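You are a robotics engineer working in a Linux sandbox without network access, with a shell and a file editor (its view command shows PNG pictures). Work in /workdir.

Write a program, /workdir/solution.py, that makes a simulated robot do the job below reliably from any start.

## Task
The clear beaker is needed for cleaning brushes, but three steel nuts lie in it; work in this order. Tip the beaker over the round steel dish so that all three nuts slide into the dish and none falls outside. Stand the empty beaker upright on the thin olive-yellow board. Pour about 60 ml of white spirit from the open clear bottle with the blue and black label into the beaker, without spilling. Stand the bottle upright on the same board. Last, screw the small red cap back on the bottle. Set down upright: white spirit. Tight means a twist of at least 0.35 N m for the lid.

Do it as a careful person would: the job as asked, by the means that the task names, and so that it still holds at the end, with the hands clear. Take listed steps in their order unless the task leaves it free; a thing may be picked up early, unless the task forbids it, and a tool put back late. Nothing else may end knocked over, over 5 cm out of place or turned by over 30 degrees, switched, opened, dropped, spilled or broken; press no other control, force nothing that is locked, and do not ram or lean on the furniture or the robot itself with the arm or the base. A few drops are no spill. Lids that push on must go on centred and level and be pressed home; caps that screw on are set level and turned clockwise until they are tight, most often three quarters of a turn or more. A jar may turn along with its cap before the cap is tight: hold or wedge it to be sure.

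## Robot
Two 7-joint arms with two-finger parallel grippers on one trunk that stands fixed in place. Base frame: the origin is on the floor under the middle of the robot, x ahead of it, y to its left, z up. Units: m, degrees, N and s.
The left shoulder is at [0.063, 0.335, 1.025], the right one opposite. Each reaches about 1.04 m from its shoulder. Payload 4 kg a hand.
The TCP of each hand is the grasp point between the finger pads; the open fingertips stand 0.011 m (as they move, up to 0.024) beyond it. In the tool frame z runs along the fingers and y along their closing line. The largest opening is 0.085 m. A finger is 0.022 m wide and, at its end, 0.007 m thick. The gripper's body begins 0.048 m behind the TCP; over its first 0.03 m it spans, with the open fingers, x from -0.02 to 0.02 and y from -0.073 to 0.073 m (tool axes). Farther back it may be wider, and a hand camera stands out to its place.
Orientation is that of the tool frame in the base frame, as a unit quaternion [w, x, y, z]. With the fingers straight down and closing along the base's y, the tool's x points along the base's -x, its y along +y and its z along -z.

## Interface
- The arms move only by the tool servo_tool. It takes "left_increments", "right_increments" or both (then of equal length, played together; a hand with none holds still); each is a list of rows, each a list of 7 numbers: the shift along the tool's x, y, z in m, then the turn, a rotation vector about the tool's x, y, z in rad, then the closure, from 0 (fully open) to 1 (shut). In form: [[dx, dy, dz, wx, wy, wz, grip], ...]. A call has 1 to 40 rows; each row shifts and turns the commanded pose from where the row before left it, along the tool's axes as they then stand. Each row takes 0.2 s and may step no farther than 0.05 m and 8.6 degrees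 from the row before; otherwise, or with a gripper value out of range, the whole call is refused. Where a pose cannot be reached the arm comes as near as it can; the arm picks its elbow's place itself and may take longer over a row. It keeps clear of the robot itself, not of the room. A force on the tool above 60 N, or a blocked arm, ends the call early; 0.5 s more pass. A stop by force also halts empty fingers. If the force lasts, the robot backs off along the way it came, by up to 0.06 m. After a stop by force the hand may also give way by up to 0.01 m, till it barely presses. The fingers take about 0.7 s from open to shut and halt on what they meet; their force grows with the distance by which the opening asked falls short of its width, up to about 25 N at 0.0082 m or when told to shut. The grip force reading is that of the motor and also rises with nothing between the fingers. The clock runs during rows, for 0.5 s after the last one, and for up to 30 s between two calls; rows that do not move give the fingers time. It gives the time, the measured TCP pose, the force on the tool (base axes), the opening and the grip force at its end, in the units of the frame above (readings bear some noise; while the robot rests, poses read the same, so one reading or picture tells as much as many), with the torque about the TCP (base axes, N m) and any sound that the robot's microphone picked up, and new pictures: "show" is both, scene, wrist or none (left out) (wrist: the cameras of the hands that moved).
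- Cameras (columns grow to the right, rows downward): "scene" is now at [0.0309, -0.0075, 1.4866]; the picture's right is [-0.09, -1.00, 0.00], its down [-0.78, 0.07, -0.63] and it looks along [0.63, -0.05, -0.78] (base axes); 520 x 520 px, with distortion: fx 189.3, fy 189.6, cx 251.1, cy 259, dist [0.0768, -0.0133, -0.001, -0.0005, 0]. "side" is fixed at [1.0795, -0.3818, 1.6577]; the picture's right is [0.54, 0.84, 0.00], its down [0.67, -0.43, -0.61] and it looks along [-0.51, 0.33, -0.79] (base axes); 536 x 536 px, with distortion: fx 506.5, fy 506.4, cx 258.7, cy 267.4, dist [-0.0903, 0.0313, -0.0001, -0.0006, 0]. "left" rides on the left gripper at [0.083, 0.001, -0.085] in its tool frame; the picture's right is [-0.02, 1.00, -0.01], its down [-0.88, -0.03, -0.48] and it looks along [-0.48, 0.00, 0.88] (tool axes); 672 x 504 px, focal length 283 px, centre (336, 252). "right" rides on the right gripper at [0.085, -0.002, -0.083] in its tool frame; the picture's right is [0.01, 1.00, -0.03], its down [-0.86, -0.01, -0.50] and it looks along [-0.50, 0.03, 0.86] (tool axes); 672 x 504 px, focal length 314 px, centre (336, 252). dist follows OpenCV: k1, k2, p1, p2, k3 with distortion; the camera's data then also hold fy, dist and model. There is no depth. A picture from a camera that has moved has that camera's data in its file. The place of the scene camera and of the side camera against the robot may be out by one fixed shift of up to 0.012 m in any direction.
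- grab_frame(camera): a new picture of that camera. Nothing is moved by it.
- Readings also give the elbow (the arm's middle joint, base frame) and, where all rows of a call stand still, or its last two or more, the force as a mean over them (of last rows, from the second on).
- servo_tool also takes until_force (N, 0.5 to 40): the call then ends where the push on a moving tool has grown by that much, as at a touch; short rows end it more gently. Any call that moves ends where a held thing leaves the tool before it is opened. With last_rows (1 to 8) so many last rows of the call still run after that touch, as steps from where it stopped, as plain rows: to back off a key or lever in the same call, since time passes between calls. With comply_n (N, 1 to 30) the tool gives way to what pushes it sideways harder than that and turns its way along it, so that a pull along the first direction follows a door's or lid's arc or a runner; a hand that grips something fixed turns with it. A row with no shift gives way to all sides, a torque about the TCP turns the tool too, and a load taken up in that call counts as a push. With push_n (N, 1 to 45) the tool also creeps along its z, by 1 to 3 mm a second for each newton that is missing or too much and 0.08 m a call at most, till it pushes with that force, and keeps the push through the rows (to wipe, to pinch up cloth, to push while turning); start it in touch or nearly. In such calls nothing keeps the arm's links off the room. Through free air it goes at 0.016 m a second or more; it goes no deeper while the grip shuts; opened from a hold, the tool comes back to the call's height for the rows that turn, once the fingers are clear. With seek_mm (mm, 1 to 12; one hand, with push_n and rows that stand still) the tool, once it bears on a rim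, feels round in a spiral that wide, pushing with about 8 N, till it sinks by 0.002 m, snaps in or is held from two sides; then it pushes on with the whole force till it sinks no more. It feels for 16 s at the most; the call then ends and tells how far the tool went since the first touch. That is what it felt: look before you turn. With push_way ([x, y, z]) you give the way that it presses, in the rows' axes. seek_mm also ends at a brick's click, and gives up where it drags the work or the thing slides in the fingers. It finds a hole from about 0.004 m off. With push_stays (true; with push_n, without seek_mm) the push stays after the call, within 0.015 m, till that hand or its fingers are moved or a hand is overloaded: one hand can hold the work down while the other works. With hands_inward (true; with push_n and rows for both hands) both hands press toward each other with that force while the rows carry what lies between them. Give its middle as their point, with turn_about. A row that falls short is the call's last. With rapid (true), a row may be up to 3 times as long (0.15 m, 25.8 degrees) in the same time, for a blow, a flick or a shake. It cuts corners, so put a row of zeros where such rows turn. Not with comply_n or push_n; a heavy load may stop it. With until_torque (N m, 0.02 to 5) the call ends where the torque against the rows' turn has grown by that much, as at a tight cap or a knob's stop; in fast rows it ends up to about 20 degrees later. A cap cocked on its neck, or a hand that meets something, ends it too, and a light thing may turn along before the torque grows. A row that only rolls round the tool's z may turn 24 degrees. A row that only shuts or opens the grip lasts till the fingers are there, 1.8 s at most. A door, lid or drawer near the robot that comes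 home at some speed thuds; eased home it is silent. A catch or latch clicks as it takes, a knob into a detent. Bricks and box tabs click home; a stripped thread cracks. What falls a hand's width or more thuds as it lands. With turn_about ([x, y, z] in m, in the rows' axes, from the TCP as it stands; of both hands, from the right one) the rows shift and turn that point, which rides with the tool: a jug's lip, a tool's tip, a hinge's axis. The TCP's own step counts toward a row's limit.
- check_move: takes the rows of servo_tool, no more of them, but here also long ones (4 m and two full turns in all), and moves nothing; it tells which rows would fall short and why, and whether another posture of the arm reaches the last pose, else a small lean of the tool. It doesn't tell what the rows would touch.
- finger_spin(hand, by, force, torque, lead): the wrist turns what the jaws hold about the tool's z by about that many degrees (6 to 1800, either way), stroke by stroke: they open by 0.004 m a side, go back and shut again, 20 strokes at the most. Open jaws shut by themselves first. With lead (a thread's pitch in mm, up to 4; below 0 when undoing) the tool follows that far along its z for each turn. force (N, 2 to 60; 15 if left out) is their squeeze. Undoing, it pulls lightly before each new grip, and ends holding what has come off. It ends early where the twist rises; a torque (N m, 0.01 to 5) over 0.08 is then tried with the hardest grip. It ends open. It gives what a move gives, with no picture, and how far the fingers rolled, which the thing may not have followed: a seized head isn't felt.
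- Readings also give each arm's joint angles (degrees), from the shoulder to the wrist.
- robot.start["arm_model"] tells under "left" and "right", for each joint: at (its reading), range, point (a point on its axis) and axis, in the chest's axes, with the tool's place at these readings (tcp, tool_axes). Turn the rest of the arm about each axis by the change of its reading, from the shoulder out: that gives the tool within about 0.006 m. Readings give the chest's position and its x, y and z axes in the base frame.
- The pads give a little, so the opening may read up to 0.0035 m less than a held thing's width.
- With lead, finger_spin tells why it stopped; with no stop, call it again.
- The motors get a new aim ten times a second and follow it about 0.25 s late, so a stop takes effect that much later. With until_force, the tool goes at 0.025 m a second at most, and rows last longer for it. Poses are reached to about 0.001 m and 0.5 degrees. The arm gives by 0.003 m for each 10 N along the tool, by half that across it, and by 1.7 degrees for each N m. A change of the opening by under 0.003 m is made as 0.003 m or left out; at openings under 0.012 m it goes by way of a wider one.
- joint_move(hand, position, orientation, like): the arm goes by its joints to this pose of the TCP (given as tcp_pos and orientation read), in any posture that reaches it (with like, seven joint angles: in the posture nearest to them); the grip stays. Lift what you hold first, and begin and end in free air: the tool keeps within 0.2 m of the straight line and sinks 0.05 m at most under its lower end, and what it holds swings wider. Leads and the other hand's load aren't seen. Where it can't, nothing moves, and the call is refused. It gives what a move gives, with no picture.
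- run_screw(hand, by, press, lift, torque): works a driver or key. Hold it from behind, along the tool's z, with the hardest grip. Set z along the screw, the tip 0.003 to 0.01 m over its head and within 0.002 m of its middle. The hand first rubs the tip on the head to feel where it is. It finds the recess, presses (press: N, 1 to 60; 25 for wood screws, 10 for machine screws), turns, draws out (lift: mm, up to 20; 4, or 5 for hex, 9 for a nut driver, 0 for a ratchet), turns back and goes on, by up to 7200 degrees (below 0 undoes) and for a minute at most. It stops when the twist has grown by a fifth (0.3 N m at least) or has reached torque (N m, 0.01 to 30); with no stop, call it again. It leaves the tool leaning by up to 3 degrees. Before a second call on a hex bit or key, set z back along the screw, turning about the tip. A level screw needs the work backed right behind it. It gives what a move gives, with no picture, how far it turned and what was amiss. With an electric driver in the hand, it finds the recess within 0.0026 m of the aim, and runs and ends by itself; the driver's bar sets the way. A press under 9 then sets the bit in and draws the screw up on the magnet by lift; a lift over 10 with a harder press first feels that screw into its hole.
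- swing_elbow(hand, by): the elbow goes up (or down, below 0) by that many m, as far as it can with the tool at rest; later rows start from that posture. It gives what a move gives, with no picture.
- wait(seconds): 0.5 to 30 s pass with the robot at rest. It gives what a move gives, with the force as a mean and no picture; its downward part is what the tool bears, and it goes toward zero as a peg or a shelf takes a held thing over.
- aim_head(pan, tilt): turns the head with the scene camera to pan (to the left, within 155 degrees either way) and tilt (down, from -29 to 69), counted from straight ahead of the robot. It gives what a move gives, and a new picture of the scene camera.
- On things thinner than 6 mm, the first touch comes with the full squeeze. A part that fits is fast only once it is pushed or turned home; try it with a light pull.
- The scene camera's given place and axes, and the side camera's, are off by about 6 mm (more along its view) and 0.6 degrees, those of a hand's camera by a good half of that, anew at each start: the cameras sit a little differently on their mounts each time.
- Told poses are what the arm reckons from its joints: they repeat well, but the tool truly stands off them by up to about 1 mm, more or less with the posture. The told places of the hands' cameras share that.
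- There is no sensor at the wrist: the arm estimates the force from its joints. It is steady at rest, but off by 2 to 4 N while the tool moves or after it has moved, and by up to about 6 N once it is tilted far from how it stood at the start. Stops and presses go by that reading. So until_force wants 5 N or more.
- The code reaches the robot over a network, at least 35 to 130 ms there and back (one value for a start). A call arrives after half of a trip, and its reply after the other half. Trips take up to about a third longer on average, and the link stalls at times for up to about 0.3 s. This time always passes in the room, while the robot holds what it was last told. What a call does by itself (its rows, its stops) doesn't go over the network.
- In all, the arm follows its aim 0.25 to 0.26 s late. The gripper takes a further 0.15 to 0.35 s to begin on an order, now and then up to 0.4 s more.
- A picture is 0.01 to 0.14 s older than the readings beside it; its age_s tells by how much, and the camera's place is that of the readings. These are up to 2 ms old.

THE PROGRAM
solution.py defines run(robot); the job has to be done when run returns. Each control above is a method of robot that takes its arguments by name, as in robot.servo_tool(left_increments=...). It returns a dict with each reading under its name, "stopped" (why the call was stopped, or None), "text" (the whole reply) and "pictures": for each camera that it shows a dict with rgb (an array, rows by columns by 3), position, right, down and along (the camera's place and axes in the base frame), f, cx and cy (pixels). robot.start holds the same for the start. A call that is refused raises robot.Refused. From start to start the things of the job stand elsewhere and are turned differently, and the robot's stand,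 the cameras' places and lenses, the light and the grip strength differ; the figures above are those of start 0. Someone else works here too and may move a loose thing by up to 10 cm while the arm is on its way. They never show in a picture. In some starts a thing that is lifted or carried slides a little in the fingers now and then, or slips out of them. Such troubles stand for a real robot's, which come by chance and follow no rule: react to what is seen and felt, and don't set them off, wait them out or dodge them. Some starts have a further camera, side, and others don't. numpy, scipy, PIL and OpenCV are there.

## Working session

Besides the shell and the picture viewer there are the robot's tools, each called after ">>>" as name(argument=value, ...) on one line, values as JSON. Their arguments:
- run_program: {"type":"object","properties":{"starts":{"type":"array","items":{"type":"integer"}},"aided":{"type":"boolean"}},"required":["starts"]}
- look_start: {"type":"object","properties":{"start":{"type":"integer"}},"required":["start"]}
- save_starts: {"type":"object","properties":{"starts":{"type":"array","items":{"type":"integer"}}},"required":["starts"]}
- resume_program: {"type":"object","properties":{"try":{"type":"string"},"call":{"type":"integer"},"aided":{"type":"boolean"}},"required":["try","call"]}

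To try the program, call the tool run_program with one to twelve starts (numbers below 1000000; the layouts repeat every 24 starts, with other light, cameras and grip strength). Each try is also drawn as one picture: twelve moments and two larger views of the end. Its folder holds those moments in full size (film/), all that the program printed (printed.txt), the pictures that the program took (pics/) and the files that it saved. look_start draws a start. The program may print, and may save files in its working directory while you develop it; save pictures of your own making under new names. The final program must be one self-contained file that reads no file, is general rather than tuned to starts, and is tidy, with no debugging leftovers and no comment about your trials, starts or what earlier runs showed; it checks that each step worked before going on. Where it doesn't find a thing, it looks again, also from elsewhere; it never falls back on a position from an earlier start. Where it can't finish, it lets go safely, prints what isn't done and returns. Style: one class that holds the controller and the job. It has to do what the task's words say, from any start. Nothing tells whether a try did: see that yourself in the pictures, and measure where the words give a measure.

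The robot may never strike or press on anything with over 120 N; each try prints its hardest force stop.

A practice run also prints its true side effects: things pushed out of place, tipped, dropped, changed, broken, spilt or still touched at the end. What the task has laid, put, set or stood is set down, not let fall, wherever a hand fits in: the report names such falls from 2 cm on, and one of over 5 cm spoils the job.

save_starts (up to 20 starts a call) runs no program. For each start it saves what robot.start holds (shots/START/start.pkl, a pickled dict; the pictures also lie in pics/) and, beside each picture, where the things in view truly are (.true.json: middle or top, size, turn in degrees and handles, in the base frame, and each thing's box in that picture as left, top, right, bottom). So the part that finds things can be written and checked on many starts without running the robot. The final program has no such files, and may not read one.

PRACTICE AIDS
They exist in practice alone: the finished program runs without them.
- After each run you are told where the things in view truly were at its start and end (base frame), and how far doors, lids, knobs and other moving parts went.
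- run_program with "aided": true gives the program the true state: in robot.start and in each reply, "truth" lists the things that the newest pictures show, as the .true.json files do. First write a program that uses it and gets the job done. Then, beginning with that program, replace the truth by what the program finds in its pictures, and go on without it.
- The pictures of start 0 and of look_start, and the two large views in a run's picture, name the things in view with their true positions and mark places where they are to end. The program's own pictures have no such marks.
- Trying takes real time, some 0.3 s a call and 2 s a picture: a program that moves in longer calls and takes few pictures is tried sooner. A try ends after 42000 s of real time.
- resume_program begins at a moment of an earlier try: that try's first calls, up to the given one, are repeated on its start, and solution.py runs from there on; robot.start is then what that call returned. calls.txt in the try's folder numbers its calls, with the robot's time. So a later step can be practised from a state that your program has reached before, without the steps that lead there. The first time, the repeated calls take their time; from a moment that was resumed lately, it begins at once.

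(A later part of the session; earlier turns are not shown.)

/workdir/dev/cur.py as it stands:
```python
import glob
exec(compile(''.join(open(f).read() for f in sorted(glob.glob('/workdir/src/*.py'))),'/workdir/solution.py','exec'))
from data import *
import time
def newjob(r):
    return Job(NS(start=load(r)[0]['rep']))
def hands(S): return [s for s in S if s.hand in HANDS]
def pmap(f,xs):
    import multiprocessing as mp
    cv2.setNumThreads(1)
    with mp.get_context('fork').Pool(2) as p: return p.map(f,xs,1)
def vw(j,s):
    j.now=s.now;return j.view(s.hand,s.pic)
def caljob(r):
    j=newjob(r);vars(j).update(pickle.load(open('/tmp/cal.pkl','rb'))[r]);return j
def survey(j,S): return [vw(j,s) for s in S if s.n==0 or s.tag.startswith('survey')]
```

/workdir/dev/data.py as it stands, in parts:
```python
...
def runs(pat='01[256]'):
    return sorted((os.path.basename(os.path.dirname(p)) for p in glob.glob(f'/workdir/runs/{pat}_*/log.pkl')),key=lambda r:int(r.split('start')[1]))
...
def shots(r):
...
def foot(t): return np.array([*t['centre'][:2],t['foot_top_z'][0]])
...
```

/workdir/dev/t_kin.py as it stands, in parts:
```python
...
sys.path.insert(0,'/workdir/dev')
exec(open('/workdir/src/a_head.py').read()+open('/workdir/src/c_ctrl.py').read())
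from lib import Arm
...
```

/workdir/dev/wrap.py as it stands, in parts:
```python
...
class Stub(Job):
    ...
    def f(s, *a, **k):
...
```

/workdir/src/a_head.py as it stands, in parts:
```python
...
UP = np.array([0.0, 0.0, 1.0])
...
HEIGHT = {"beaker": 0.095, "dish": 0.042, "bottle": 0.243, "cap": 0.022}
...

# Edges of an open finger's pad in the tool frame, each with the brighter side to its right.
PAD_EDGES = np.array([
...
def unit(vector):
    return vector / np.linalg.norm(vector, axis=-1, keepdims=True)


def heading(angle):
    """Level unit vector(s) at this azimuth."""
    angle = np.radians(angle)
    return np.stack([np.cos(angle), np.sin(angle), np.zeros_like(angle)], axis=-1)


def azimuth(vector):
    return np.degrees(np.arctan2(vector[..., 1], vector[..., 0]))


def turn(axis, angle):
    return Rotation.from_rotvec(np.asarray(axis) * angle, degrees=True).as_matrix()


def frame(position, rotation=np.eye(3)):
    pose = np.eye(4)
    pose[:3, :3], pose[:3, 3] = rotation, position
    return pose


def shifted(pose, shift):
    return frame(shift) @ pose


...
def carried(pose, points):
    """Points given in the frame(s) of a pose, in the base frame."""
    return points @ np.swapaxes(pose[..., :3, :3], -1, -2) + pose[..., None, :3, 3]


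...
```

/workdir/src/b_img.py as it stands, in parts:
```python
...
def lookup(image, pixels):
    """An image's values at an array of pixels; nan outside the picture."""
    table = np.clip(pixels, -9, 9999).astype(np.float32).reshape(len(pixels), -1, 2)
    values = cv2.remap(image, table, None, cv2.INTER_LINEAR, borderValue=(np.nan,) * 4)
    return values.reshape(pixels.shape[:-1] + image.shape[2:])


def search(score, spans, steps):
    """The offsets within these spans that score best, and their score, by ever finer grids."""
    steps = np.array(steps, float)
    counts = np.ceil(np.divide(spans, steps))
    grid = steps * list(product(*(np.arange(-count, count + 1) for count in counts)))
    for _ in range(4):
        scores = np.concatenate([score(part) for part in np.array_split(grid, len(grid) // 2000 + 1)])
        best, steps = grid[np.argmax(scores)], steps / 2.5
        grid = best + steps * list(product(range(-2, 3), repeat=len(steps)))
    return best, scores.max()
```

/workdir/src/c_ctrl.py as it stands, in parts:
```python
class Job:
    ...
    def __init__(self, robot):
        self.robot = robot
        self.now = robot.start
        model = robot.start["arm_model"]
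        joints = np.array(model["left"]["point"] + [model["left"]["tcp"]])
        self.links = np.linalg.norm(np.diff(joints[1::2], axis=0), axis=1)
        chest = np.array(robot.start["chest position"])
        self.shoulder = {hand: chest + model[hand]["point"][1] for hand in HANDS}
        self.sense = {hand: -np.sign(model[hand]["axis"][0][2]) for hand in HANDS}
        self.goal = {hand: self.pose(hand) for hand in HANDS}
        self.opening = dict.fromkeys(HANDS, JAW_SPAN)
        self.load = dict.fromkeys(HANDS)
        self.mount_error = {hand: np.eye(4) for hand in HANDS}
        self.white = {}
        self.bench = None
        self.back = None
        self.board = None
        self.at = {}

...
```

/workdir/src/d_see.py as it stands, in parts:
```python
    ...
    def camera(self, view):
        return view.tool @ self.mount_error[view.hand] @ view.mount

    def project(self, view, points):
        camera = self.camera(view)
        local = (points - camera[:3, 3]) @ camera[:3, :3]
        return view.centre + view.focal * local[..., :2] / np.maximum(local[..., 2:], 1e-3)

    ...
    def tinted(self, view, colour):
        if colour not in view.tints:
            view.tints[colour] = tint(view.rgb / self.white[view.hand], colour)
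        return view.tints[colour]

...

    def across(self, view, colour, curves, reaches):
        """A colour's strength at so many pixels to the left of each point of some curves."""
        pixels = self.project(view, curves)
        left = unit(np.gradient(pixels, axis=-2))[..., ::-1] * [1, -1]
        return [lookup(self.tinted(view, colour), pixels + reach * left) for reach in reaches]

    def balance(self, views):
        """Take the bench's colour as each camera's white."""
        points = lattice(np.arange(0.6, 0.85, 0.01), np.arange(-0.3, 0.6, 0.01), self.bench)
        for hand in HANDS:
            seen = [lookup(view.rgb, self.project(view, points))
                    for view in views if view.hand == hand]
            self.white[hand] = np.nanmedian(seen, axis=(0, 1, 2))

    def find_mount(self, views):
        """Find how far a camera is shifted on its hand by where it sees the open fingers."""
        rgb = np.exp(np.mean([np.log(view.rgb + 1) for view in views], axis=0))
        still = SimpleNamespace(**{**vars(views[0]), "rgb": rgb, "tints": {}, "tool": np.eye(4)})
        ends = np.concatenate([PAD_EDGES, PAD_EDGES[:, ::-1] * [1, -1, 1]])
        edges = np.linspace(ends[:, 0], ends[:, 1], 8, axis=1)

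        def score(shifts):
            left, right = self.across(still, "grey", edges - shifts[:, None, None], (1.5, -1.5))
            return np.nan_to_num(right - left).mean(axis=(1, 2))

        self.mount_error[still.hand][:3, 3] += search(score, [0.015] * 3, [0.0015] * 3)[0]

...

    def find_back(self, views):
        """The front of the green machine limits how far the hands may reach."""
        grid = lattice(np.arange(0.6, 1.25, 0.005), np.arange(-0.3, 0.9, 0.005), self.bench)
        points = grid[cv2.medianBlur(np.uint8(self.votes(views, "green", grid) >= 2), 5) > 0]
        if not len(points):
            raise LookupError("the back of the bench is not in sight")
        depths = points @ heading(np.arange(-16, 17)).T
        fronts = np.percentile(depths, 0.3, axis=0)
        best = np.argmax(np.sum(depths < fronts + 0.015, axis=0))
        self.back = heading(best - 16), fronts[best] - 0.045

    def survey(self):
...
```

View /tmp/a.png

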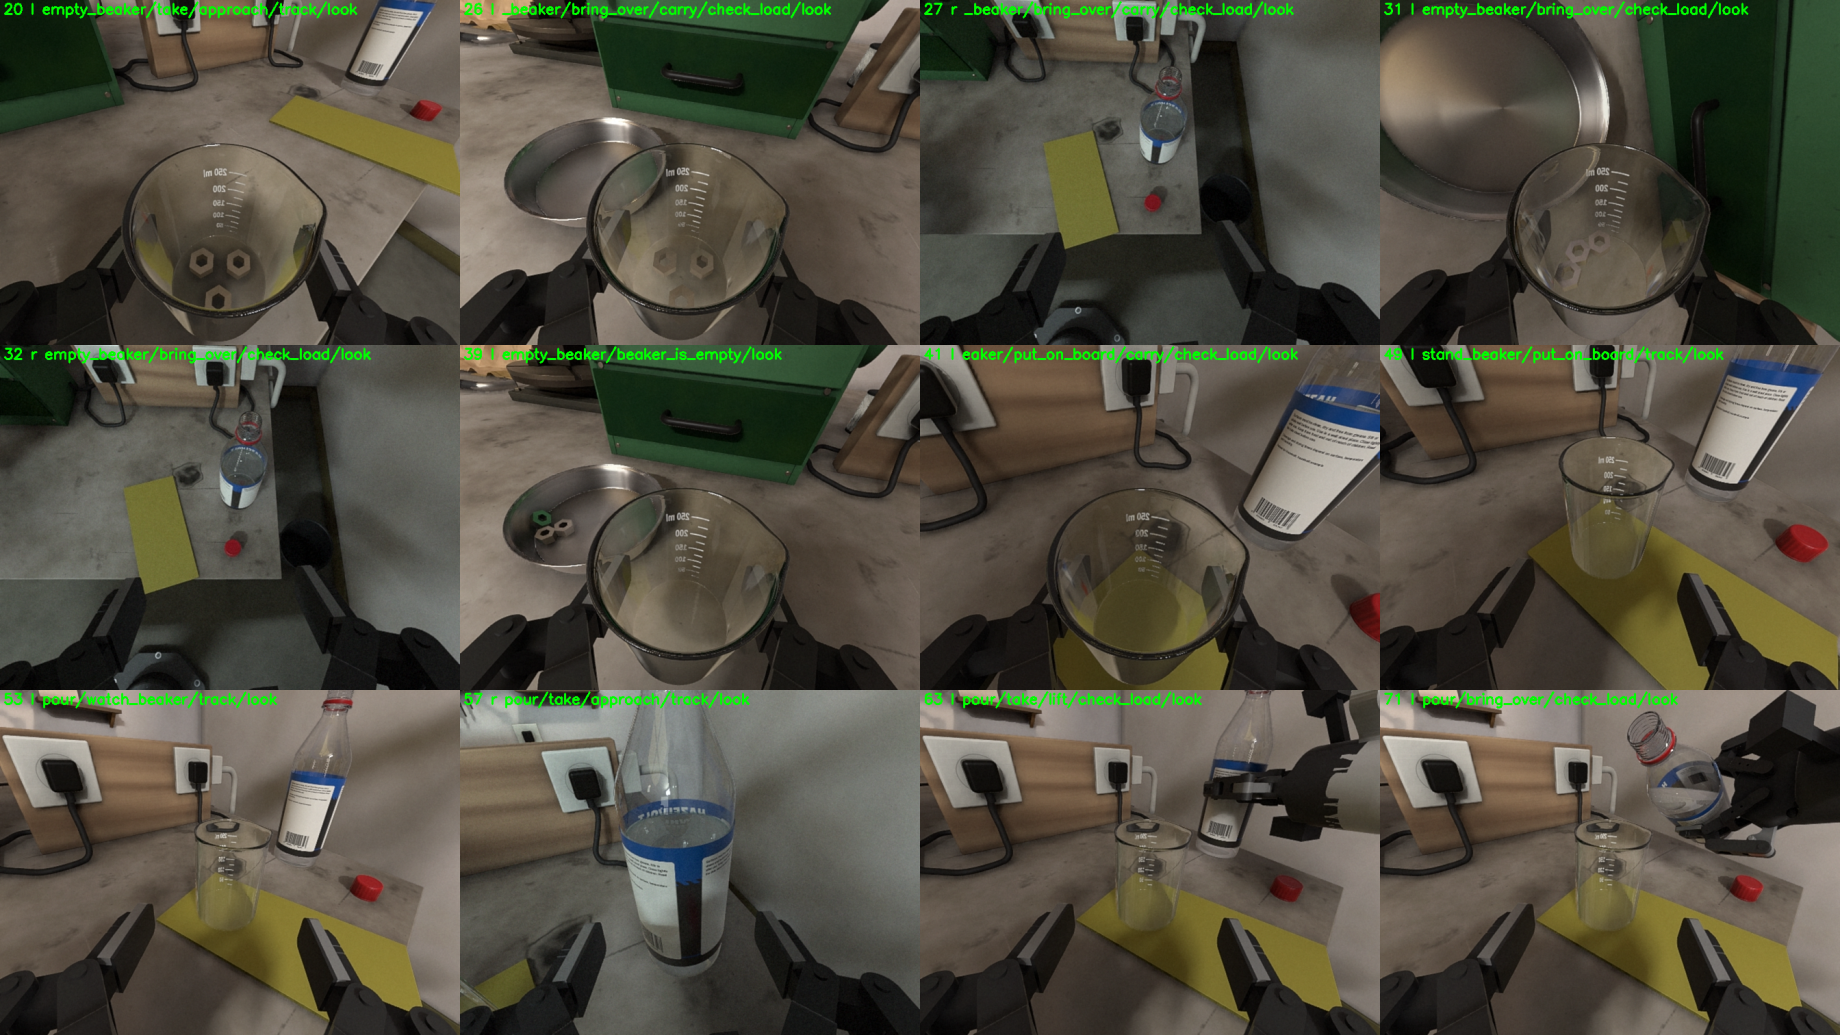

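```bash
cd /workdir && python3 - <<'EOF'
p='src/a_head.py';s=open(p).read()
s=s.replace('''# Edges of an open''','''# Circles by which the things are recognised: (colour, radius, height over the foot).
RINGS = {"beaker": [("dark", 0.0355, 0.094)], "dish": [("grey", 0.074, 0.042)],
         "bottle": [("blue", 0.038, 0.135)], "collar": [("red", 0.0175, 0.222)],
         "cap": [("red", 0.0175, 0.0), ("red", 0.0175, 0.022)]}
# Edges of an open''')
s=s.replace('''def azimuth(vector):''','''def ring(radius, height):
    return radius * heading(np.arange(0, 360, 7.5)) + height * UP


def azimuth(vector):''')
s=s.replace('''    pose = np.eye(4)
    pose[:3, :3], pose[:3, 3] = rotation, position
    return pose''','''    pose = np.tile(np.eye(4), np.shape(position)[:-1] + (1, 1))
    pose[..., :3, :3], pose[..., :3, 3] = rotation, position
    return pose''')
s=s.replace("np.asarray(axis) * angle","np.multiply.outer(angle, axis)")
open(p,'w').write(s)
p='src/b_img.py';s=open(p).read()
s=s[:s.index('def search')]+'''def search(score, spans, steps):
    """The offsets within these spans that score best, and their score, by ever finer grids.

    The score is given the offsets and the grid's coarseness, which falls from one toward zero.
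    """
    counts = np.ceil(np.divide(spans, steps))
    grid = np.multiply(steps, list(product(*(np.arange(-count, count + 1) for count in counts))))
    around = np.multiply(steps, list(product((-1, 0, 1), repeat=len(steps))))
    for level, kept in enumerate((24, 12, 6, 3, 2, 2, 1, 1, 1, 1)):
        parts = np.array_split(grid, len(grid) // 1000 + 1)
        scores = np.concatenate([score(part, 0.7**level) for part in parts])
        best = grid[np.argsort(-scores)[:kept]]
        grid = (best[:, None] + 0.7 ** (level + 1) * around).reshape(-1, len(steps))
    return best[0], scores.max()
'''
open(p,'w').write(s)
p='src/c_ctrl.py';s=open(p).read()
s=s.replace('''        self.white = {}
''','''        self.white = {}
        self.outline = {name: [(colour, ring(*size)) for colour, *size in rings]
                        for name, rings in RINGS.items()}
''')
open(p,'w').write(s)
p='src/d_see.py';s=open(p).read()
a=s.index('    def across');b=s.index('    def balance')
s=s[:a]+'''    def across(self, view, colour, curves, reach):
        """A colour's strength on some curves and about this far to their left and right."""
        pixels = self.project(view, curves)
        distance = np.linalg.norm(curves - self.camera(view)[:3, 3], axis=-1, keepdims=True)
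        left = unit(np.gradient(pixels, axis=-2))[..., ::-1] * [1, -1]
        left *= 1.2 + reach * view.focal / distance
        return [lookup(self.tinted(view, colour), pixels + side * left) for side in (1, 0, -1)]

'''+s[b:]
s=s.replace('''        def score(shifts):
            left, right = self.across(still, "grey", edges - shifts[:, None, None], (1.5, -1.5))
''','''        def score(shifts, coarse):
            left, _, right = self.across(still, "grey", edges - shifts[:, None, None], coarse / 1000)
''').replace("search(score, [0.015] * 3, [0.0015] * 3)","search(score, [0.014] * 3, [0.002] * 3)")
s=s.replace('''    def find_back(''','''    def likeness(self, views, name, poses, slack):
        """How much of a thing's outline each view shows, for each of these poses of it."""
        scores = []
        for view, (colour, curve) in product(views, self.outline[name]):
            reach = slack + (0.0018 if colour == "dark" else 0.0003)
            left, on, right = self.across(view, colour, carried(poses, curve), reach)
            contrast = np.minimum(left, right) - on if colour == "dark" else np.abs(left - right)
            scores.append(np.tanh(np.fmax(contrast, 0) / CONTRAST[colour]).mean(axis=-1))
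        return np.reshape(scores, (len(views), -1, len(poses))).mean(axis=1)

    def locate(self, views, name, pose, spans):
        """Shift a thing from a pose to where the views show it; also gives each view's score."""
        sight = np.mean([unit(pose[:3, 3] + self.outline[name][-1][1].mean(axis=0)
                              - self.camera(view)[:3, 3]) for view in views], axis=0)
        axes = np.array([heading(0), heading(90), unit(sight)])

        def score(offsets, coarse):
            shifts = offsets @ axes
            seen = self.likeness(views, name, shifted(pose, shifts), 0.002 * coarse)
            return seen.sum(axis=0) - 0.02 * (shifts[:, 2] / 0.005) ** 2

        pose = shifted(pose, search(score, [*spans, 0], [0.004] * 3)[0] @ axes)
        return pose[:3, 3], self.likeness(views, name, pose[None], 0.001)[:, 0]

    def find_back(''')
open(p,'w').write(s)
p='src/a_head.py';s=open(p).read()
s=s.replace('''# Edges of an open''','''CONTRAST = {"dark": 0.15, "grey": 0.25, "blue": 0.5, "red": 0.7, "olive": 0.5}
# Edges of an open''')
open(p,'w').write(s)
EOF
cd dev && python3 t_cal.py | awk '{printf "%s:%s ",$1,$3}'; cat > t_glob.py <<'EOF'
from cur import *
REG={'beaker':(.70,.08,.22,.28),'dish':(.72,.40,.22,.28),'bottle':(.75,-.3,.22,.26),'cap':(.65,-.3,.22,.26)}
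def one(r):
    S=hands(shots(r));j=caljob(r);V=survey(j,S);t=time.time();o=r[9:]
    for n,(x,y,a,b) in REG.items():
        T=[foot(s.T[n]) for s in S if n in s.T][0]
        p,sc=j.locate(V,n,frame([x,y,j.bench]),(a,b))
        o+=' | %s %s %.2f'%(n[:2],((p-T)*1e3).round().astype(int),np.sort(sc)[-2])
    print(o,'%.1fs'%(time.time()-t),flush=True)
pmap(one,runs())
EOF
echo; python3 t_glob.py
```

```text
1:-1.2 0:-1.3 2:-0.6 3:-0.1 5:-0.5 4:-1.3 6:0.6 7:0.2 8:-1.4 9:-0.7 11:-1.4 10:-1.2 12:-1.4 13:-6.0 14:-2.4 15:-0.8 16:1.3 17:-1.2 18:-2.3 19:-0.0 20:-0.5 21:-1.1 22:-0.4 23:-1.5 28:-1.0 29:-0.8 
0 | be [ 2  0 -2] 0.74 | di [ 1 -1 -1] 0.86 | bo [-1  0 -4] 0.45 | ca [ 1 -1 -2] 0.62 3.3s
1 | be [-1  1 -2] 0.65 | di [ 341 -371   -6] 0.61 | bo [2 0 3] 0.69 | ca [ 1  0 -2] 0.65 3.3s
3 | be [ 0  2 -1] 0.69 | di [ 214 -331    2] 0.48 | bo [-12  10  -5] 0.43 | ca [ 1  1 -2] 0.63 3.3s
2 | be [ 1  1 -1] 0.64 | di [ 2 -1 -1] 0.84 | bo [ 2 -2  4] 0.78 | ca [ 1 -1 -1] 0.65 3.3s
4 | be [ 0  0 -2] 0.71 | di [ 0 -1  0] 0.80 | bo [ 1 -2  4] 0.72 | ca [ 0 -1 -2] 0.65 3.3s
5 | be [ 0  2 -1] 0.55 | di [-1 -2  1] 0.77 | bo [-1  1 -5] 0.49 | ca [ 0  0 -2] 0.64 3.3s
6 | be [1 0 0] 0.77 | di [ 2 -2  0] 0.86 | bo [ 1 -1  6] 0.74 | ca [ 0 -1  0] 0.65 3.3s
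7 | be [0 1 0] 0.68 | di [3 0 0] 0.85 | bo [ 2 -1  4] 0.72 | ca [ 1  0 -1] 0.65 3.3s
8 | be [ 0 -1 -1] 0.72 | di [ 2  0 -2] 0.86 | bo [ 0 -2 -4] 0.40 | ca [ 1 -2  0] 0.64 3.4s
9 | be [ 2 -2 -1] 0.78 | di [ 3  0 -2] 0.83 | bo [ 0 -2  4] 0.79 | ca [-2  1 -1] 0.64 3.4s
10 | be [ 0  1 -1] 0.58 | di [-1  0 -1] 0.87 | bo [ 1 -1  4] 0.78 | ca [ 1  1 -1] 0.65 3.3s
11 | be [ 2 -1 -1] 0.58 | di [ 1 -1 -1] 0.89 | bo [ 2 -2  3] 0.75 | ca [ 1 -1 -3] 0.64 3.3s
12 | be [ 1  1 -3] 0.77 | di [-1 -1 -2] 0.82 | bo [-1  1 -4] 0.45 | ca [ 0 -1 -2] 0.65 3.3s
13 | be [ 4  0 -8] 0.73 | di [ 5 -1 -8] 0.78 | bo [ 0 -3 -6] 0.64 | ca [ 0 -4 -5] 0.62 3.3s
14 | be [ 0  0 -3] 0.65 | di [ 2  2 -3] 0.92 | bo [ 3 -1  1] 0.66 | ca [ 1  0 -4] 0.62 3.3s
15 | be [ 2 -3 -1] 0.68 | di [ 4 -3  0] 0.80 | bo [ 2 -3  3] 0.44 | ca [ 0 -2  0] 0.63 3.3s
16 | be [1 1 1] 0.73 | di [ 3 -2  1] 0.87 | bo [-1 -2 -1] 0.42 | ca [0 0 1] 0.63 3.3s
17 | be [ 0 -2 -2] 0.60 | di [ 1 -1 -1] 0.84 | bo [ 2 -2  3] 0.76 | ca [ 0 -1 -2] 0.63 3.3s
19 | be [ 0 -3  0] 0.55 | di [ 2 -2  0] 0.85 | bo [-1  0 -3] 0.39 | ca [ 0 -1 -1] 0.64 3.3s
18 | be [ 1  2 -3] 0.80 | di [ 321 -401   -3] 0.53 | bo [2 0 3] 0.76 | ca [ 1  0 -3] 0.66 3.4s
20 | be [-1  0 -1] 0.71 | di [0 0 0] 0.87 | bo [ 0  2 -5] 0.42 | ca [ 1  1 -2] 0.64 3.4s
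21 | be [ 1 -1  1] 0.71 | di [ 1 -2  0] 0.78 | bo [ 2 -1  5] 0.72 | ca [ 1 -1 -1] 0.63 3.4s
22 | be [-1 -1 -2] 0.56 | di [ 347 -324   -4] 0.57 | bo [ 2 -1  4] 0.74 | ca [ 1  0 -3] 0.63 3.3s
23 | be [-1  0 -2] 0.79 | di [ 2  0 -2] 0.85 | bo [ 1 -2  3] 0.74 | ca [-1 -1 -3] 0.68 3.3s
28 | be [-1  0 -2] 0.76 | di [0 0 0] 0.81 | bo [-1  1 -4] 0.43 | ca [ 1  0 -3] 0.66 3.4s
29 | be [ 1  0 -1] 0.57 | di [ 2 -3 -1] 0.74 | bo [-3 -1 -4] 0.50 | ca [-1 -1  0] 0.63 3.3s
```

```bash
cd /workdir/dev && cat > t_dim.py <<'EOF'
from cur import *
import sys
n=sys.argv[1];col=sys.argv[2];R=eval(sys.argv[3]);z=float(sys.argv[4]);tag=sys.argv[5]
def one(r):
    S=hands(shots(r));j=caljob(r);out={};k={}
    for s in S:
        if n in s.T and any(t in s.tag for t in tag.split(',')) and s.T[n]['tilt']<1:
            key=s.tag[:-5]+s.hand[0];k[key]=k.get(key,0)+1;key+=str(k[key]);v=vw(j,s);T=foot(s.T[n]);o=[]
            d=unit((T-j.camera(v)[:3,3])*[1,1,0])
            for rad in R:
                j.outline[n]=[(col,ring(rad,z))];p,sc=j.locate([v],n,frame(T),(.004,.004));o.append([(p-T)@d*1e3,(p-T)[2]*1e3,sc[0]])
            out[key]=o
    return out
O=pmap(one,runs())
for k in O[1]:
    a=np.array([o[k] for o in O if k in o]);print(k[-36:],len(a),*['| %.1f %.1f(%.1f) %.2f'%(*np.median(a[:,i,:2],0),np.median(np.abs(a[:,i,1]-np.median(a[:,i,1]))),np.median(a[:,i,2])) for i in range(len(R))])
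EOF
python3 t_dim.py beaker dark "[.0345,.035,.0355]" .094 empty_beaker/take/approach,watch_beaker,stand_beaker/put_on_board/track/; python3 t_dim.py bottle blue "[.037,.0375,.038]" .14 pour/take/approach,cap_bottle/approach,stand_bottle/put_on_board/track/;  python3 t_dim.py dish grey "[.073,.074,.075]" .042 empty_beaker/bring_over/track
```

```text
empty_beaker/take/approach/trackl1 26 | -0.5 0.6(0.8) 0.87 | 1.3 -1.7(0.8) 0.87 | 3.0 -4.1(0.7) 0.87
empty_beaker/take/approach/trackl2 26 | -0.5 0.5(0.8) 0.69 | 1.0 -0.1(0.9) 0.69 | 2.6 -0.9(0.9) 0.68
empty_beaker/take/approach/trackl3 26 | 0.5 0.3(0.6) 0.76 | 1.3 -0.6(0.6) 0.77 | 2.0 -1.6(0.5) 0.75
stand_beaker/put_on_board/trackl1 23 | -0.8 0.7(0.6) 0.68 | 0.6 -0.2(0.7) 0.68 | 2.4 -1.0(0.7) 0.68
pour/watch_beaker/trackl1 23 | -1.2 0.9(0.7) 0.59 | 1.1 0.5(0.7) 0.59 | 3.7 -0.4(0.6) 0.60
pour/take/approach/trackr1 23 | -1.7 2.1(1.3) 0.64 | -0.3 0.9(1.1) 0.64 | 1.1 -0.7(0.5) 0.63
pour/take/approach/trackr2 23 | -2.0 0.8(0.7) 0.78 | -0.4 0.1(0.8) 0.78 | 1.0 -0.5(0.8) 0.78
pour/take/approach/trackr3 23 | -1.1 1.2(1.0) 0.68 | -0.2 0.4(0.8) 0.69 | 0.5 -0.0(0.9) 0.68
stand_bottle/put_on_board/trackr1 23 | -1.7 0.7(0.9) 0.73 | -0.2 0.2(0.6) 0.74 | 1.5 -0.6(0.7) 0.72
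cap_bottle/approach/trackl1 23 | -2.4 2.0(1.4) 0.50 | -1.1 0.5(1.2) 0.50 | 0.6 -0.9(0.9) 0.50
cap_bottle/approach/trackl2 23 | 0.3 -0.6(0.8) 0.77 | 1.7 -1.1(0.7) 0.77 | 3.1 -1.2(0.8) 0.75
cap_bottle/approach/trackl3 23 | -0.7 0.6(0.8) 0.67 | -0.2 0.1(0.9) 0.66 | 0.5 -0.4(0.9) 0.66
empty_beaker/bring_over/trackl1 26 | -3.9 2.7(0.7) 0.82 | -1.8 0.8(0.8) 0.83 | 0.4 -1.0(0.8) 0.82
empty_beaker/bring_over/trackr1 26 | -5.8 0.0(0.0) 0.00 | -5.8 0.0(0.0) 0.00 | -5.8 0.0(0.0) 0.00
empty_beaker/bring_over/trackl2 26 | 0.1 0.9(0.8) 0.47 | 0.6 -0.6(0.8) 0.47 | 0.9 -1.4(0.9) 0.47
empty_beaker/bring_over/trackr2 26 | -5.8 0.0(0.0) 0.00 | -5.8 0.0(0.0) 0.00 | -5.8 0.0(0.0) 0.00
```

```bash
cd /workdir && sed -i 's/("dark", 0.0355, 0.094)/("dark", 0.0347, 0.0942)/; s/("grey", 0.074, 0.042)/("grey", 0.0745, 0.042)/; s/("blue", 0.038, 0.135)/("blue", 0.0376, 0.14)/' src/a_head.py && cd dev && cat > t4.py <<'EOF'
from cur import *
A=[]
for r,ns in (('015_start13',[104,110,116,55,71]),('015_start3',[102,108,113,100,93]),('015_start8',[103,109,114,101,70])):
    S=hands(shots(r));j=caljob(r);B=[]
    for i,n in enumerate(ns):
        if i==4: s=[s for s in S if s.tag=='pour/bring_over/check_load/look'][0]
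        elif i==3: s=[s for s in S if s.tag=='pour/take/approach/track/look'][0]
        else: s=[s for s in S if s.n==n][0]
        v=vw(j,s)
        if i<2: P=frame(foot(s.T['cap']));C=j.outline['cap']
        elif i<4: P=frame(foot(s.T['bottle']));C=j.outline['collar']
        else: P=j.pose('right')@pickle.loads(s.state)['load']['right'].seat;C=j.outline['collar']
        uv=np.vstack([j.project(v,carried(P,c)) for _,c in C]);c=uv.mean(0).round();h=int(np.ptp(uv[:,0])*.85);k=360/(2*h+1)
        im=cv2.resize(cv2.getRectSubPix(np.uint8(np.clip(v.rgb/j.white[s.hand]*150,0,255))[...,::-1].copy(),(2*h+1,)*2,c),(360,360),interpolation=cv2.INTER_CUBIC)
        for p in uv[::2]: cv2.circle(im,np.int32(((p-c)*k+179.5)*16),20,(0,255,0),-1,cv2.LINE_AA,4)
        B.append(im)
    A.append(np.hstack(B))
cv2.imwrite('/tmp/a.png',np.vstack(A))
EOF
python3 t4.py
```

```text
(no output)
```

View /tmp/a.png

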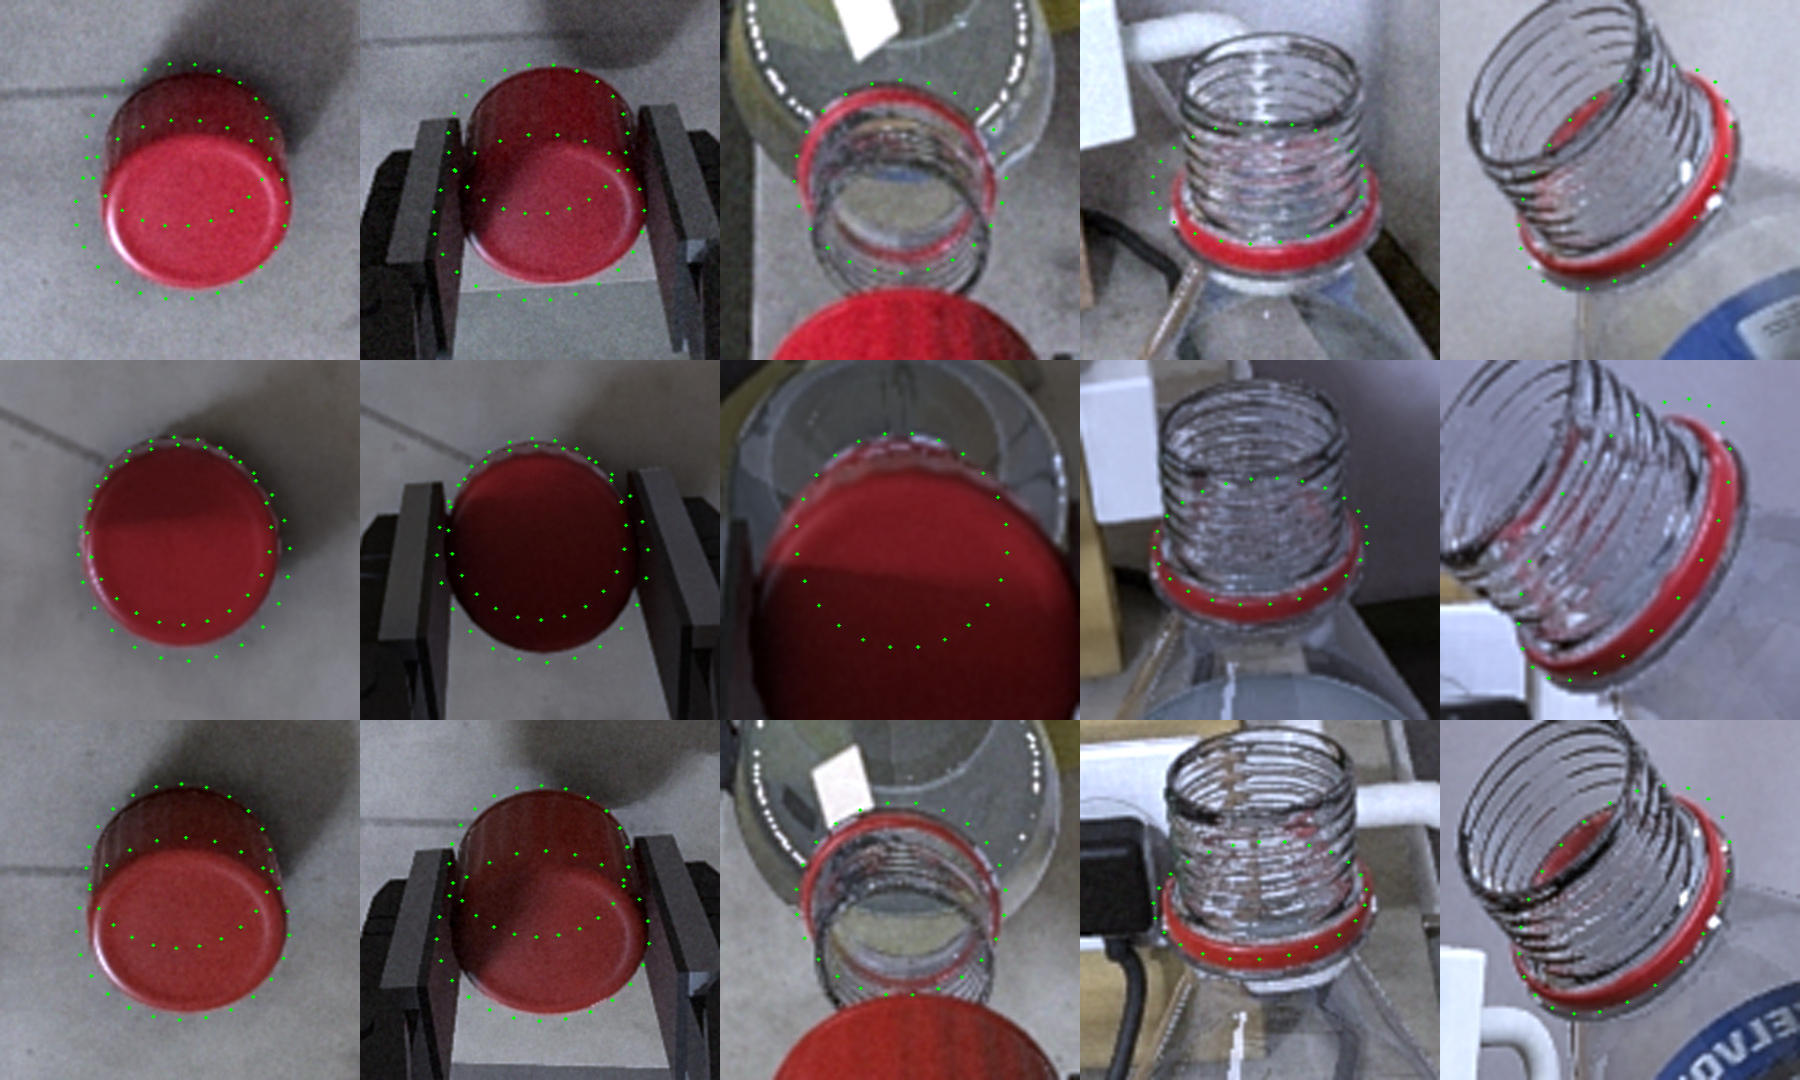

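```bash
cd /workdir/dev && cat > t5.py <<'EOF'
from cur import *
from scipy.optimize import minimize
# ring sizes of cap and collar: joint multi-view fits
def grab(r):
    S=hands(shots(r));j=caljob(r);o={}
    c=[s for s in S if 'take_cap/track' in s.tag and 'cap' in s.T][:3]
    if c: o['cap']=(j,[vw(j,s) for s in c],foot(c[0].T['cap']))
    c=[s for s in S if (s.tag=='pour/take/approach/track/look' or s.tag=='survey/look' and s.hand=='right') and 'bottle' in s.T]
    c=[s for s in c if s.n in(6,8)]+[s for s in c if s.n>20][:1]
    if len(c)==3: o['collar']=(j,[vw(j,s) for s in c],foot(c[0].T['bottle']))
    for _,V,_ in o.values():
        for v in V: j.tinted(v,'red');v.rgb=None
    return o
D=[grab(r) for r in runs()[::2]]
for name,d in (('cap',np.array([17.2,0,16.3,21.5])),('collar',np.array([16.7,219.5,15.5,223.5]))):
    E=[o[name] for o in D if name in o]
    def setd(d):
        for j,_,_ in E: j.outline[name]=[('red',ring(*d[:2]/1e3)),('red',ring(*d[2:]/1e3))]
    for it in range(4):
        setd(d);P=[j.locate(V,name,frame(T),(.004,.004))[0] for j,V,T in E]
        def f(x):
            setd(d+x);return -np.mean([j.likeness(V,name,frame(p)[None],0).mean() for (j,V,T),p in zip(E,P)])
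        m=minimize(f,np.zeros(4),method='Nelder-Mead',options=dict(initial_simplex=np.vstack([np.zeros(4),.4*np.eye(4)]),xatol=.03));d=d+m.x
        e=np.array([p-T for (j,V,T),p in zip(E,P)])*1e3
    print(name,d.round(2),round(-m.fun,2),np.median(e,0).round(2),e.std(0).round(2))
for r in runs():
    j=newjob(r);last={};o=[]
    for s in hands(shots(r)):
        if 'check_load' in s.tag and s.state:
            L=pickle.loads(s.state)['load'][s.hand]
            if L and L.name in s.T:
                j.now=s.now;t=s.T[L.name];P=j.pose(s.hand);c=carried(np.linalg.inv(P),np.array([t['centre']]))[0]-carried(L.seat,HEIGHT[L.name]/2*UP[None])[0]
                dt=t['tilt']-np.degrees(np.arccos(min(1,(P@L.seat)[2,2])))
                if np.linalg.norm(c-last.get(L.name,0))>.0035: o.append('%s %s %s %.0f'%(L.name[:3],s.tag.split('/')[-3][:5],(c*1e3).round().astype(int).tolist(),dt))
                last[L.name]=c
    if o: print(r[9:],*o,sep=' | ')
EOF
python3 t5.py
```

```text
cap [16.65  1.47 16.55 21.  ] 0.53 [ 0.23 -0.2  -1.12] [0.42 0.67 1.12]
collar [ 16.69 219.81  15.67 223.49] 0.27 [-0.55 -0.11 -1.52] [1.25 0.83 0.86]
8 | bot carry [-3, 0, 0] 1
11 | bot lift [-16, 1, 2] 3
12 | bot bring [3, -3, 1] 0 | bot carry [-4, -2, 1] -0
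13 | bot bring [1, 2, 1] -0 | bot carry [-1, -2, 1] -0
14 | bea carry [-14, 0, 6] 1
15 | bea bring [-7, -2, 0] -2 | bea carry [-11, -2, -2] 1
21 | bea carry [-4, 1, 0] 3 | bot lift [-17, -1, 4] -0
22 | bea carry [-4, -3, -1] 1
23 | cap seat_ [-1, 0, -4] -0
```

```bash
cd /workdir && python3 - <<'EOF'
p='src/a_head.py';s=open(p).read()
a=s.index('RINGS = ');b=s.index('CONTRAST = ')
s=s[:a]+'''RINGS = {"beaker": [("dark", 0.0347, 0.0942)],
         "dish": [("grey", 0.0745, 0.042)],
         "bottle": [("blue", 0.0376, 0.14)],
         "collar": [("red", 0.0167, 0.219), ("red", 0.0157, 0.2227)],
         "cap": [("red", 0.0167, 0.001), ("red", 0.0165, 0.0205)]}
'''+s[b:]
open(p,'w').write(s)
p='src/d_see.py';s=open(p).read()
a=s.index('    def across');b=s.index('    def balance')
s=s[:a]+'''    def around(self, view, colour, curves, reach):
        """A colour's strength about this far left, right, ahead and behind along some curves."""
        pixels = self.project(view, curves)
        distance = np.linalg.norm(curves - self.camera(view)[:3, 3], axis=-1, keepdims=True)
        ahead = unit(np.gradient(pixels, axis=-2)) * (1.2 + reach * view.focal / distance)
        left = ahead[..., ::-1] * [1, -1]
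        return [lookup(self.tinted(view, colour), pixels + offset)
                for offset in (left, -left, ahead, -ahead)]

'''+s[b:]
s=s.replace("left, _, right = self.across(","left, right, *_ = self.around(")
s=s.replace('''            left, on, right = self.across(view, colour, carried(poses, curve), reach)
            contrast = np.minimum(left, right) - on if colour == "dark" else np.abs(left - right)
''','''            left, right, ahead, behind = self.around(view, colour, carried(poses, curve), reach)
            if colour == "dark":
                contrast = np.minimum(left, right) - np.maximum(ahead, behind)
            else:
                contrast = np.abs(left - right) - np.abs(ahead - behind)
''')
open(p,'w').write(s)
EOF
cd dev; cat > t_glob.py <<'EOF'
from cur import *
REG={'beaker':(.70,.08,.22,.28),'dish':(.72,.40,.22,.28),'bottle':(.75,-.3,.22,.26),'cap':(.65,-.3,.22,.26)}
def one(r):
    S=hands(shots(r));j=caljob(r);V=survey(j,S);o=[]
    for n,(x,y,a,b) in REG.items():
        T=[foot(s.T[n]) for s in S if n in s.T][0]
        p,sc=j.locate(V,n,frame([x,y,j.bench]),(a,b))
        lk=j.likeness
        j.likeness=lambda V,n,P,sl:lk(V,n,P,sl)*(np.linalg.norm((P[:,:3,3]-T)[:,:2],axis=1)>.012)
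        q,s2=j.locate(V,n,frame([x,y,j.bench]),(a,b));del j.likeness
        o.append([np.linalg.norm((p-T)[:2])*1e3,(p-T)[2]*1e3,sc.sum(),np.sort(sc)[-2],s2.sum(),np.sort(s2)[-2],s2.max(),sc.sum()/s2.sum()])
    return o
O=np.array(pmap(one,runs()))
print('xy z sum 2nd | false sum 2nd max ratio')
for i,n in enumerate(REG): print(n,O[:,i].min(0).round(2),O[:,i].max(0).round(2))
EOF
python3 t_glob.py
```

```text
xy z sum 2nd | false sum 2nd max ratio
beaker [ 0.68 -7.32  2.94  0.48  0.52  0.03  0.14  4.63] [3.55 0.27 6.03 0.83 0.74 0.24 0.55 9.52]
dish [ 0.37 -9.06  2.42  0.64  1.38  0.24  0.29  1.16] [6.   1.21 5.18 0.89 3.58 0.66 0.69 1.88]
bottle [ 0.12 -6.43  1.45  0.31  1.04  0.23  0.26  1.07] [4.89 2.59 3.39 0.72 2.5  0.64 0.66 1.82]
cap [ 0.19 -4.57  2.41  0.53  0.4   0.07  0.27  1.54] [4.3  1.59 3.74 0.63 1.84 0.51 0.53 5.97]
```

```bash
cd /workdir && python3 - <<'EOF'
p='src/a_head.py';s=open(p).read()
a=s.index('# Circles by');b=s.index('CONTRAST = ')
s=s[:a]+'''# Circles by which the things are recognised: (colour, where it lies, radius, height).
RINGS = {"beaker": [("dark", "on", 0.0347, 0.0942)],
         "dish": [("grey", "beside", 0.0745, 0.042)],
         "bottle": [("blue", "below", 0.0376, 0.14)],
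         "collar": [("red", "above", 0.0167, 0.219), ("red", "below", 0.0157, 0.2227)],
         "cap": [("red", "above", 0.0167, 0.001), ("red", "below", 0.0165, 0.0205)]}
'''+s[b:]
open(p,'w').write(s)
p='src/c_ctrl.py';s=open(p).read()
s=s.replace("[(colour, ring(*size)) for colour, *size in rings]","[(colour, side, ring(*size)) for colour, side, *size in rings]")
open(p,'w').write(s)
p='src/d_see.py';s=open(p).read()
a=s.index('    def likeness');b=s.index('    def locate')
s=s[:a]+'''    def likeness(self, views, name, poses, slack):
        """How much of a thing's outline each view shows, for each of these poses of it."""
        scores = []
        for view, (colour, side, curve) in product(views, self.outline[name]):
            curves, reach = carried(poses, curve), slack + (0.0018 if side == "on" else 0.0003)
            left, right, ahead, behind = self.around(view, colour, curves, reach)
            if side == "on":
                contrast = np.minimum(left, right) - np.maximum(ahead, behind)
            elif side == "beside":
                contrast = np.abs(left - right) - np.abs(ahead - behind)
            else:
                outward = curves - curves.mean(axis=1, keepdims=True)
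                near = np.sum(outward * (self.camera(view)[:3, 3] - curves), axis=-1) > 0
                sign = np.where(near == (side == "above"), 1, -1)
                contrast = sign * (left - right) - np.abs(ahead - behind)
            scores.append(np.tanh(np.fmax(contrast, 0) / CONTRAST[colour]).mean(axis=-1))
        return np.reshape(scores, (len(views), -1, len(poses))).mean(axis=1)

'''+s[b:]
s=s.replace("self.outline[name][-1][1]","self.outline[name][-1][2]")
open(p,'w').write(s)
EOF
cd dev; python3 - <<'EOF'
s=open('t_glob.py').read()
s=s.replace("        o.append(","        if sc.sum()/s2.sum()<1.4: print(r[9:],n,((q-T)*1e3).round(),q.round(2),round(sc.sum()/s2.sum(),2),sc.round(1),s2.round(1))\n        o.append(")
open('t_glob.py','w').write(s)
EOF
python3 t_glob.py
```

```text
3 dish [ 214. -330.    3.] [0.92 0.16 0.76] 1.2 [0.  0.4 0.7 0.  0.  0.  0.5 0.8] [0.2 0.3 0.3 0.2 0.3 0.3 0.2 0.3]
5 dish [-9. -8.  5.] [0.83 0.43 0.76] 1.27 [0.6 0.4 0.6 0.  0.  0.2 0.5 0.7] [0.5 0.3 0.5 0.  0.  0.1 0.4 0.5]
13 dish [ 11.   4. -12.] [0.76 0.28 0.75] 1.16 [0.6 0.6 0.7 0.2 0.  0.6 0.7 0.7] [0.5 0.6 0.7 0.1 0.  0.5 0.7 0.5]
13 bottle [  6. -11.  -8.] [ 0.7  -0.38  0.75] 1.38 [0.7 0.6 0.2 0.6 0.6 0.7 0.  0. ] [0.5 0.7 0.1 0.5 0.1 0.6 0.  0. ]
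15 dish [12.  1. -5.] [0.87 0.42 0.76] 1.19 [0.6 0.7 0.7 0.  0.  0.1 0.3 0.8] [0.6 0.6 0.6 0.  0.  0.1 0.1 0.6]
17 bottle [ 9. -8. -7.] [ 0.81 -0.42  0.76] 1.36 [0.7 0.6 0.  0.2 0.7 0.3 0.  0. ] [0.6 0.6 0.  0.  0.4 0.3 0.  0. ]
xy z sum 2nd | false sum 2nd max ratio
beaker [ 0.68 -7.32  2.94  0.48  0.52  0.03  0.14  4.63] [3.55 0.27 6.03 0.83 0.74 0.24 0.55 9.52]
dish [ 0.37 -9.06  2.42  0.64  1.38  0.24  0.29  1.16] [6.   1.21 5.18 0.89 3.58 0.66 0.69 1.88]
bottle [ 0.29 -2.62  1.45  0.31  0.66  0.17  0.21  1.24] [4.44 2.44 3.41 0.7  2.47 0.63 0.68 2.51]
cap [ 0.18 -4.53  1.69  0.42  0.19  0.05  0.05  1.46] [4.49 1.79 2.88 0.43 1.45 0.42 0.42 9.09]
```

```bash
cd /workdir && sed -i 's/return seen.sum(axis=0) - 0.02/return np.sum(seen**2, axis=0) - 0.02/' src/d_see.py && cd dev && cat > t_trk.py <<'EOF'
from cur import *
TAGS={'beaker':['empty_beaker/take/approach/track/','watch_beaker','stand_beaker/put_on_board/track/','pour/bring_over/track'],'dish':['empty_beaker/bring_over/track'],'bottle':['pour/take/approach','cap_bottle/approach','stand_bottle/put_on_board/track/'],'cap':['take_cap/track']}
def one(r):
    S=hands(shots(r));j=caljob(r);out={};k={}
    for n in TAGS:
      for s in S:
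        if n in s.T and any(t in s.tag for t in TAGS[n]) and s.T[n]['tilt']<1:
            key=n[:3]+' '+s.tag[:-11][-24:]+s.hand[0];k[key]=k.get(key,0)+1;key+=str(k[key]);v=vw(j,s);T=foot(s.T[n]);T0=T+[.001,.002,j.bench-pickle.loads(s.state)['bench']]
            p,sc=j.locate([v],n,frame(T0),(.12,.12));lk=j.likeness
            j.likeness=lambda V,n,P,sl:lk(V,n,P,sl)*(np.linalg.norm((P[:,:3,3]-T)[:,:2],axis=1)>.03)
            q,s2=j.locate([v],n,frame(T0),(.12,.12));del j.likeness
            out[key]=[np.linalg.norm((p-T)[:2])*1e3,abs(p-T)[2]*1e3,sc[0],s2[0],int(r[9:])]
    return out
O=pmap(one,runs());pickle.dump(O,open('/tmp/trk.pkl','wb'))
for k in O[1]:
    a=np.array([o[k] for o in O if k in o]);i=np.argsort(-a[:,0])[:3];m=np.argsort(a[:,2])[:3]
    print(k,'xy %.1f'%np.median(a[:,0]),*['%d:%.0f'%(a[x,4],a[x,0]) for x in i],'| z %.0f'%a[:,1].max(),'| sc %.2f'%np.median(a[:,2]),*['%d:%.2f'%(a[x,4],a[x,2]) for x in m],'| false %.2f %.2f'%(np.median(a[:,3]),a[:,3].max()))
EOF
time python3 t_trk.py
```

```text
multiprocessing.pool.RemoteTraceback: 
"""
Traceback (most recent call last):
  File "/workdir/dev/t_trk.py", line 8, in one
    key=n[:3]+' '+s.tag[:-11][-24:]+s.hand[0];k[key]=k.get(key,0)+1;key+=str(k[key]);v=vw(j,s);T=foot(s.T[n]);T0=T+[.001,.002,j.bench-pickle.loads(s.state)['bench']]
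                                                                                                                                      ~~~~~~~~~~~~^^^^^^^^^
TypeError: a bytes-like object is required, not 'NoneType'
"""

The above exception was the direct cause of the following exception:

Traceback (most recent call last):
  File "/workdir/dev/t_trk.py", line 14, in <module>
    O=pmap(one,runs());pickle.dump(O,open('/tmp/trk.pkl','wb'))
  File "/workdir/dev/cur.py", line 11, in pmap
    with mp.get_context('fork').Pool(2) as p: return p.map(f,xs,1)
                                                     ~~~~~^^^^^^^^
TypeError: a bytes-like object is required, not 'NoneType'

real	0m26.765s
user	0m48.835s
sys	0m2.117s
```

```bash
cd /workdir/dev && sed -i "s/pickle.loads(s.state)\['bench'\]/pickle.loads(S[10].state)['bench']/" t_trk.py && python3 t_trk.py 2>&1 | tail -22
```

```text
    return list(map(*args))
  File "/workdir/dev/t_trk.py", line 8, in one
    key=n[:3]+' '+s.tag[:-11][-24:]+s.hand[0];k[key]=k.get(key,0)+1;key+=str(k[key]);v=vw(j,s);T=foot(s.T[n]);T0=T+[.001,.002,j.bench-pickle.loads(S[10].state)['bench']]
                                                                                                                                      ~~~~~~~~~~~~^^^^^^^^^^^^^
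TypeError: a bytes-like object is required, not 'NoneType'
"""

The above exception was the direct cause of the following exception:

Traceback (most recent call last):
  File "/workdir/dev/t_trk.py", line 14, in <module>
    O=pmap(one,runs());pickle.dump(O,open('/tmp/trk.pkl','wb'))
  File "/workdir/dev/cur.py", line 11, in pmap
    with mp.get_context('fork').Pool(2) as p: return p.map(f,xs,1)
                                                     ~~~~~^^^^^^^^
TypeError: a bytes-like object is required, not 'NoneType'
```

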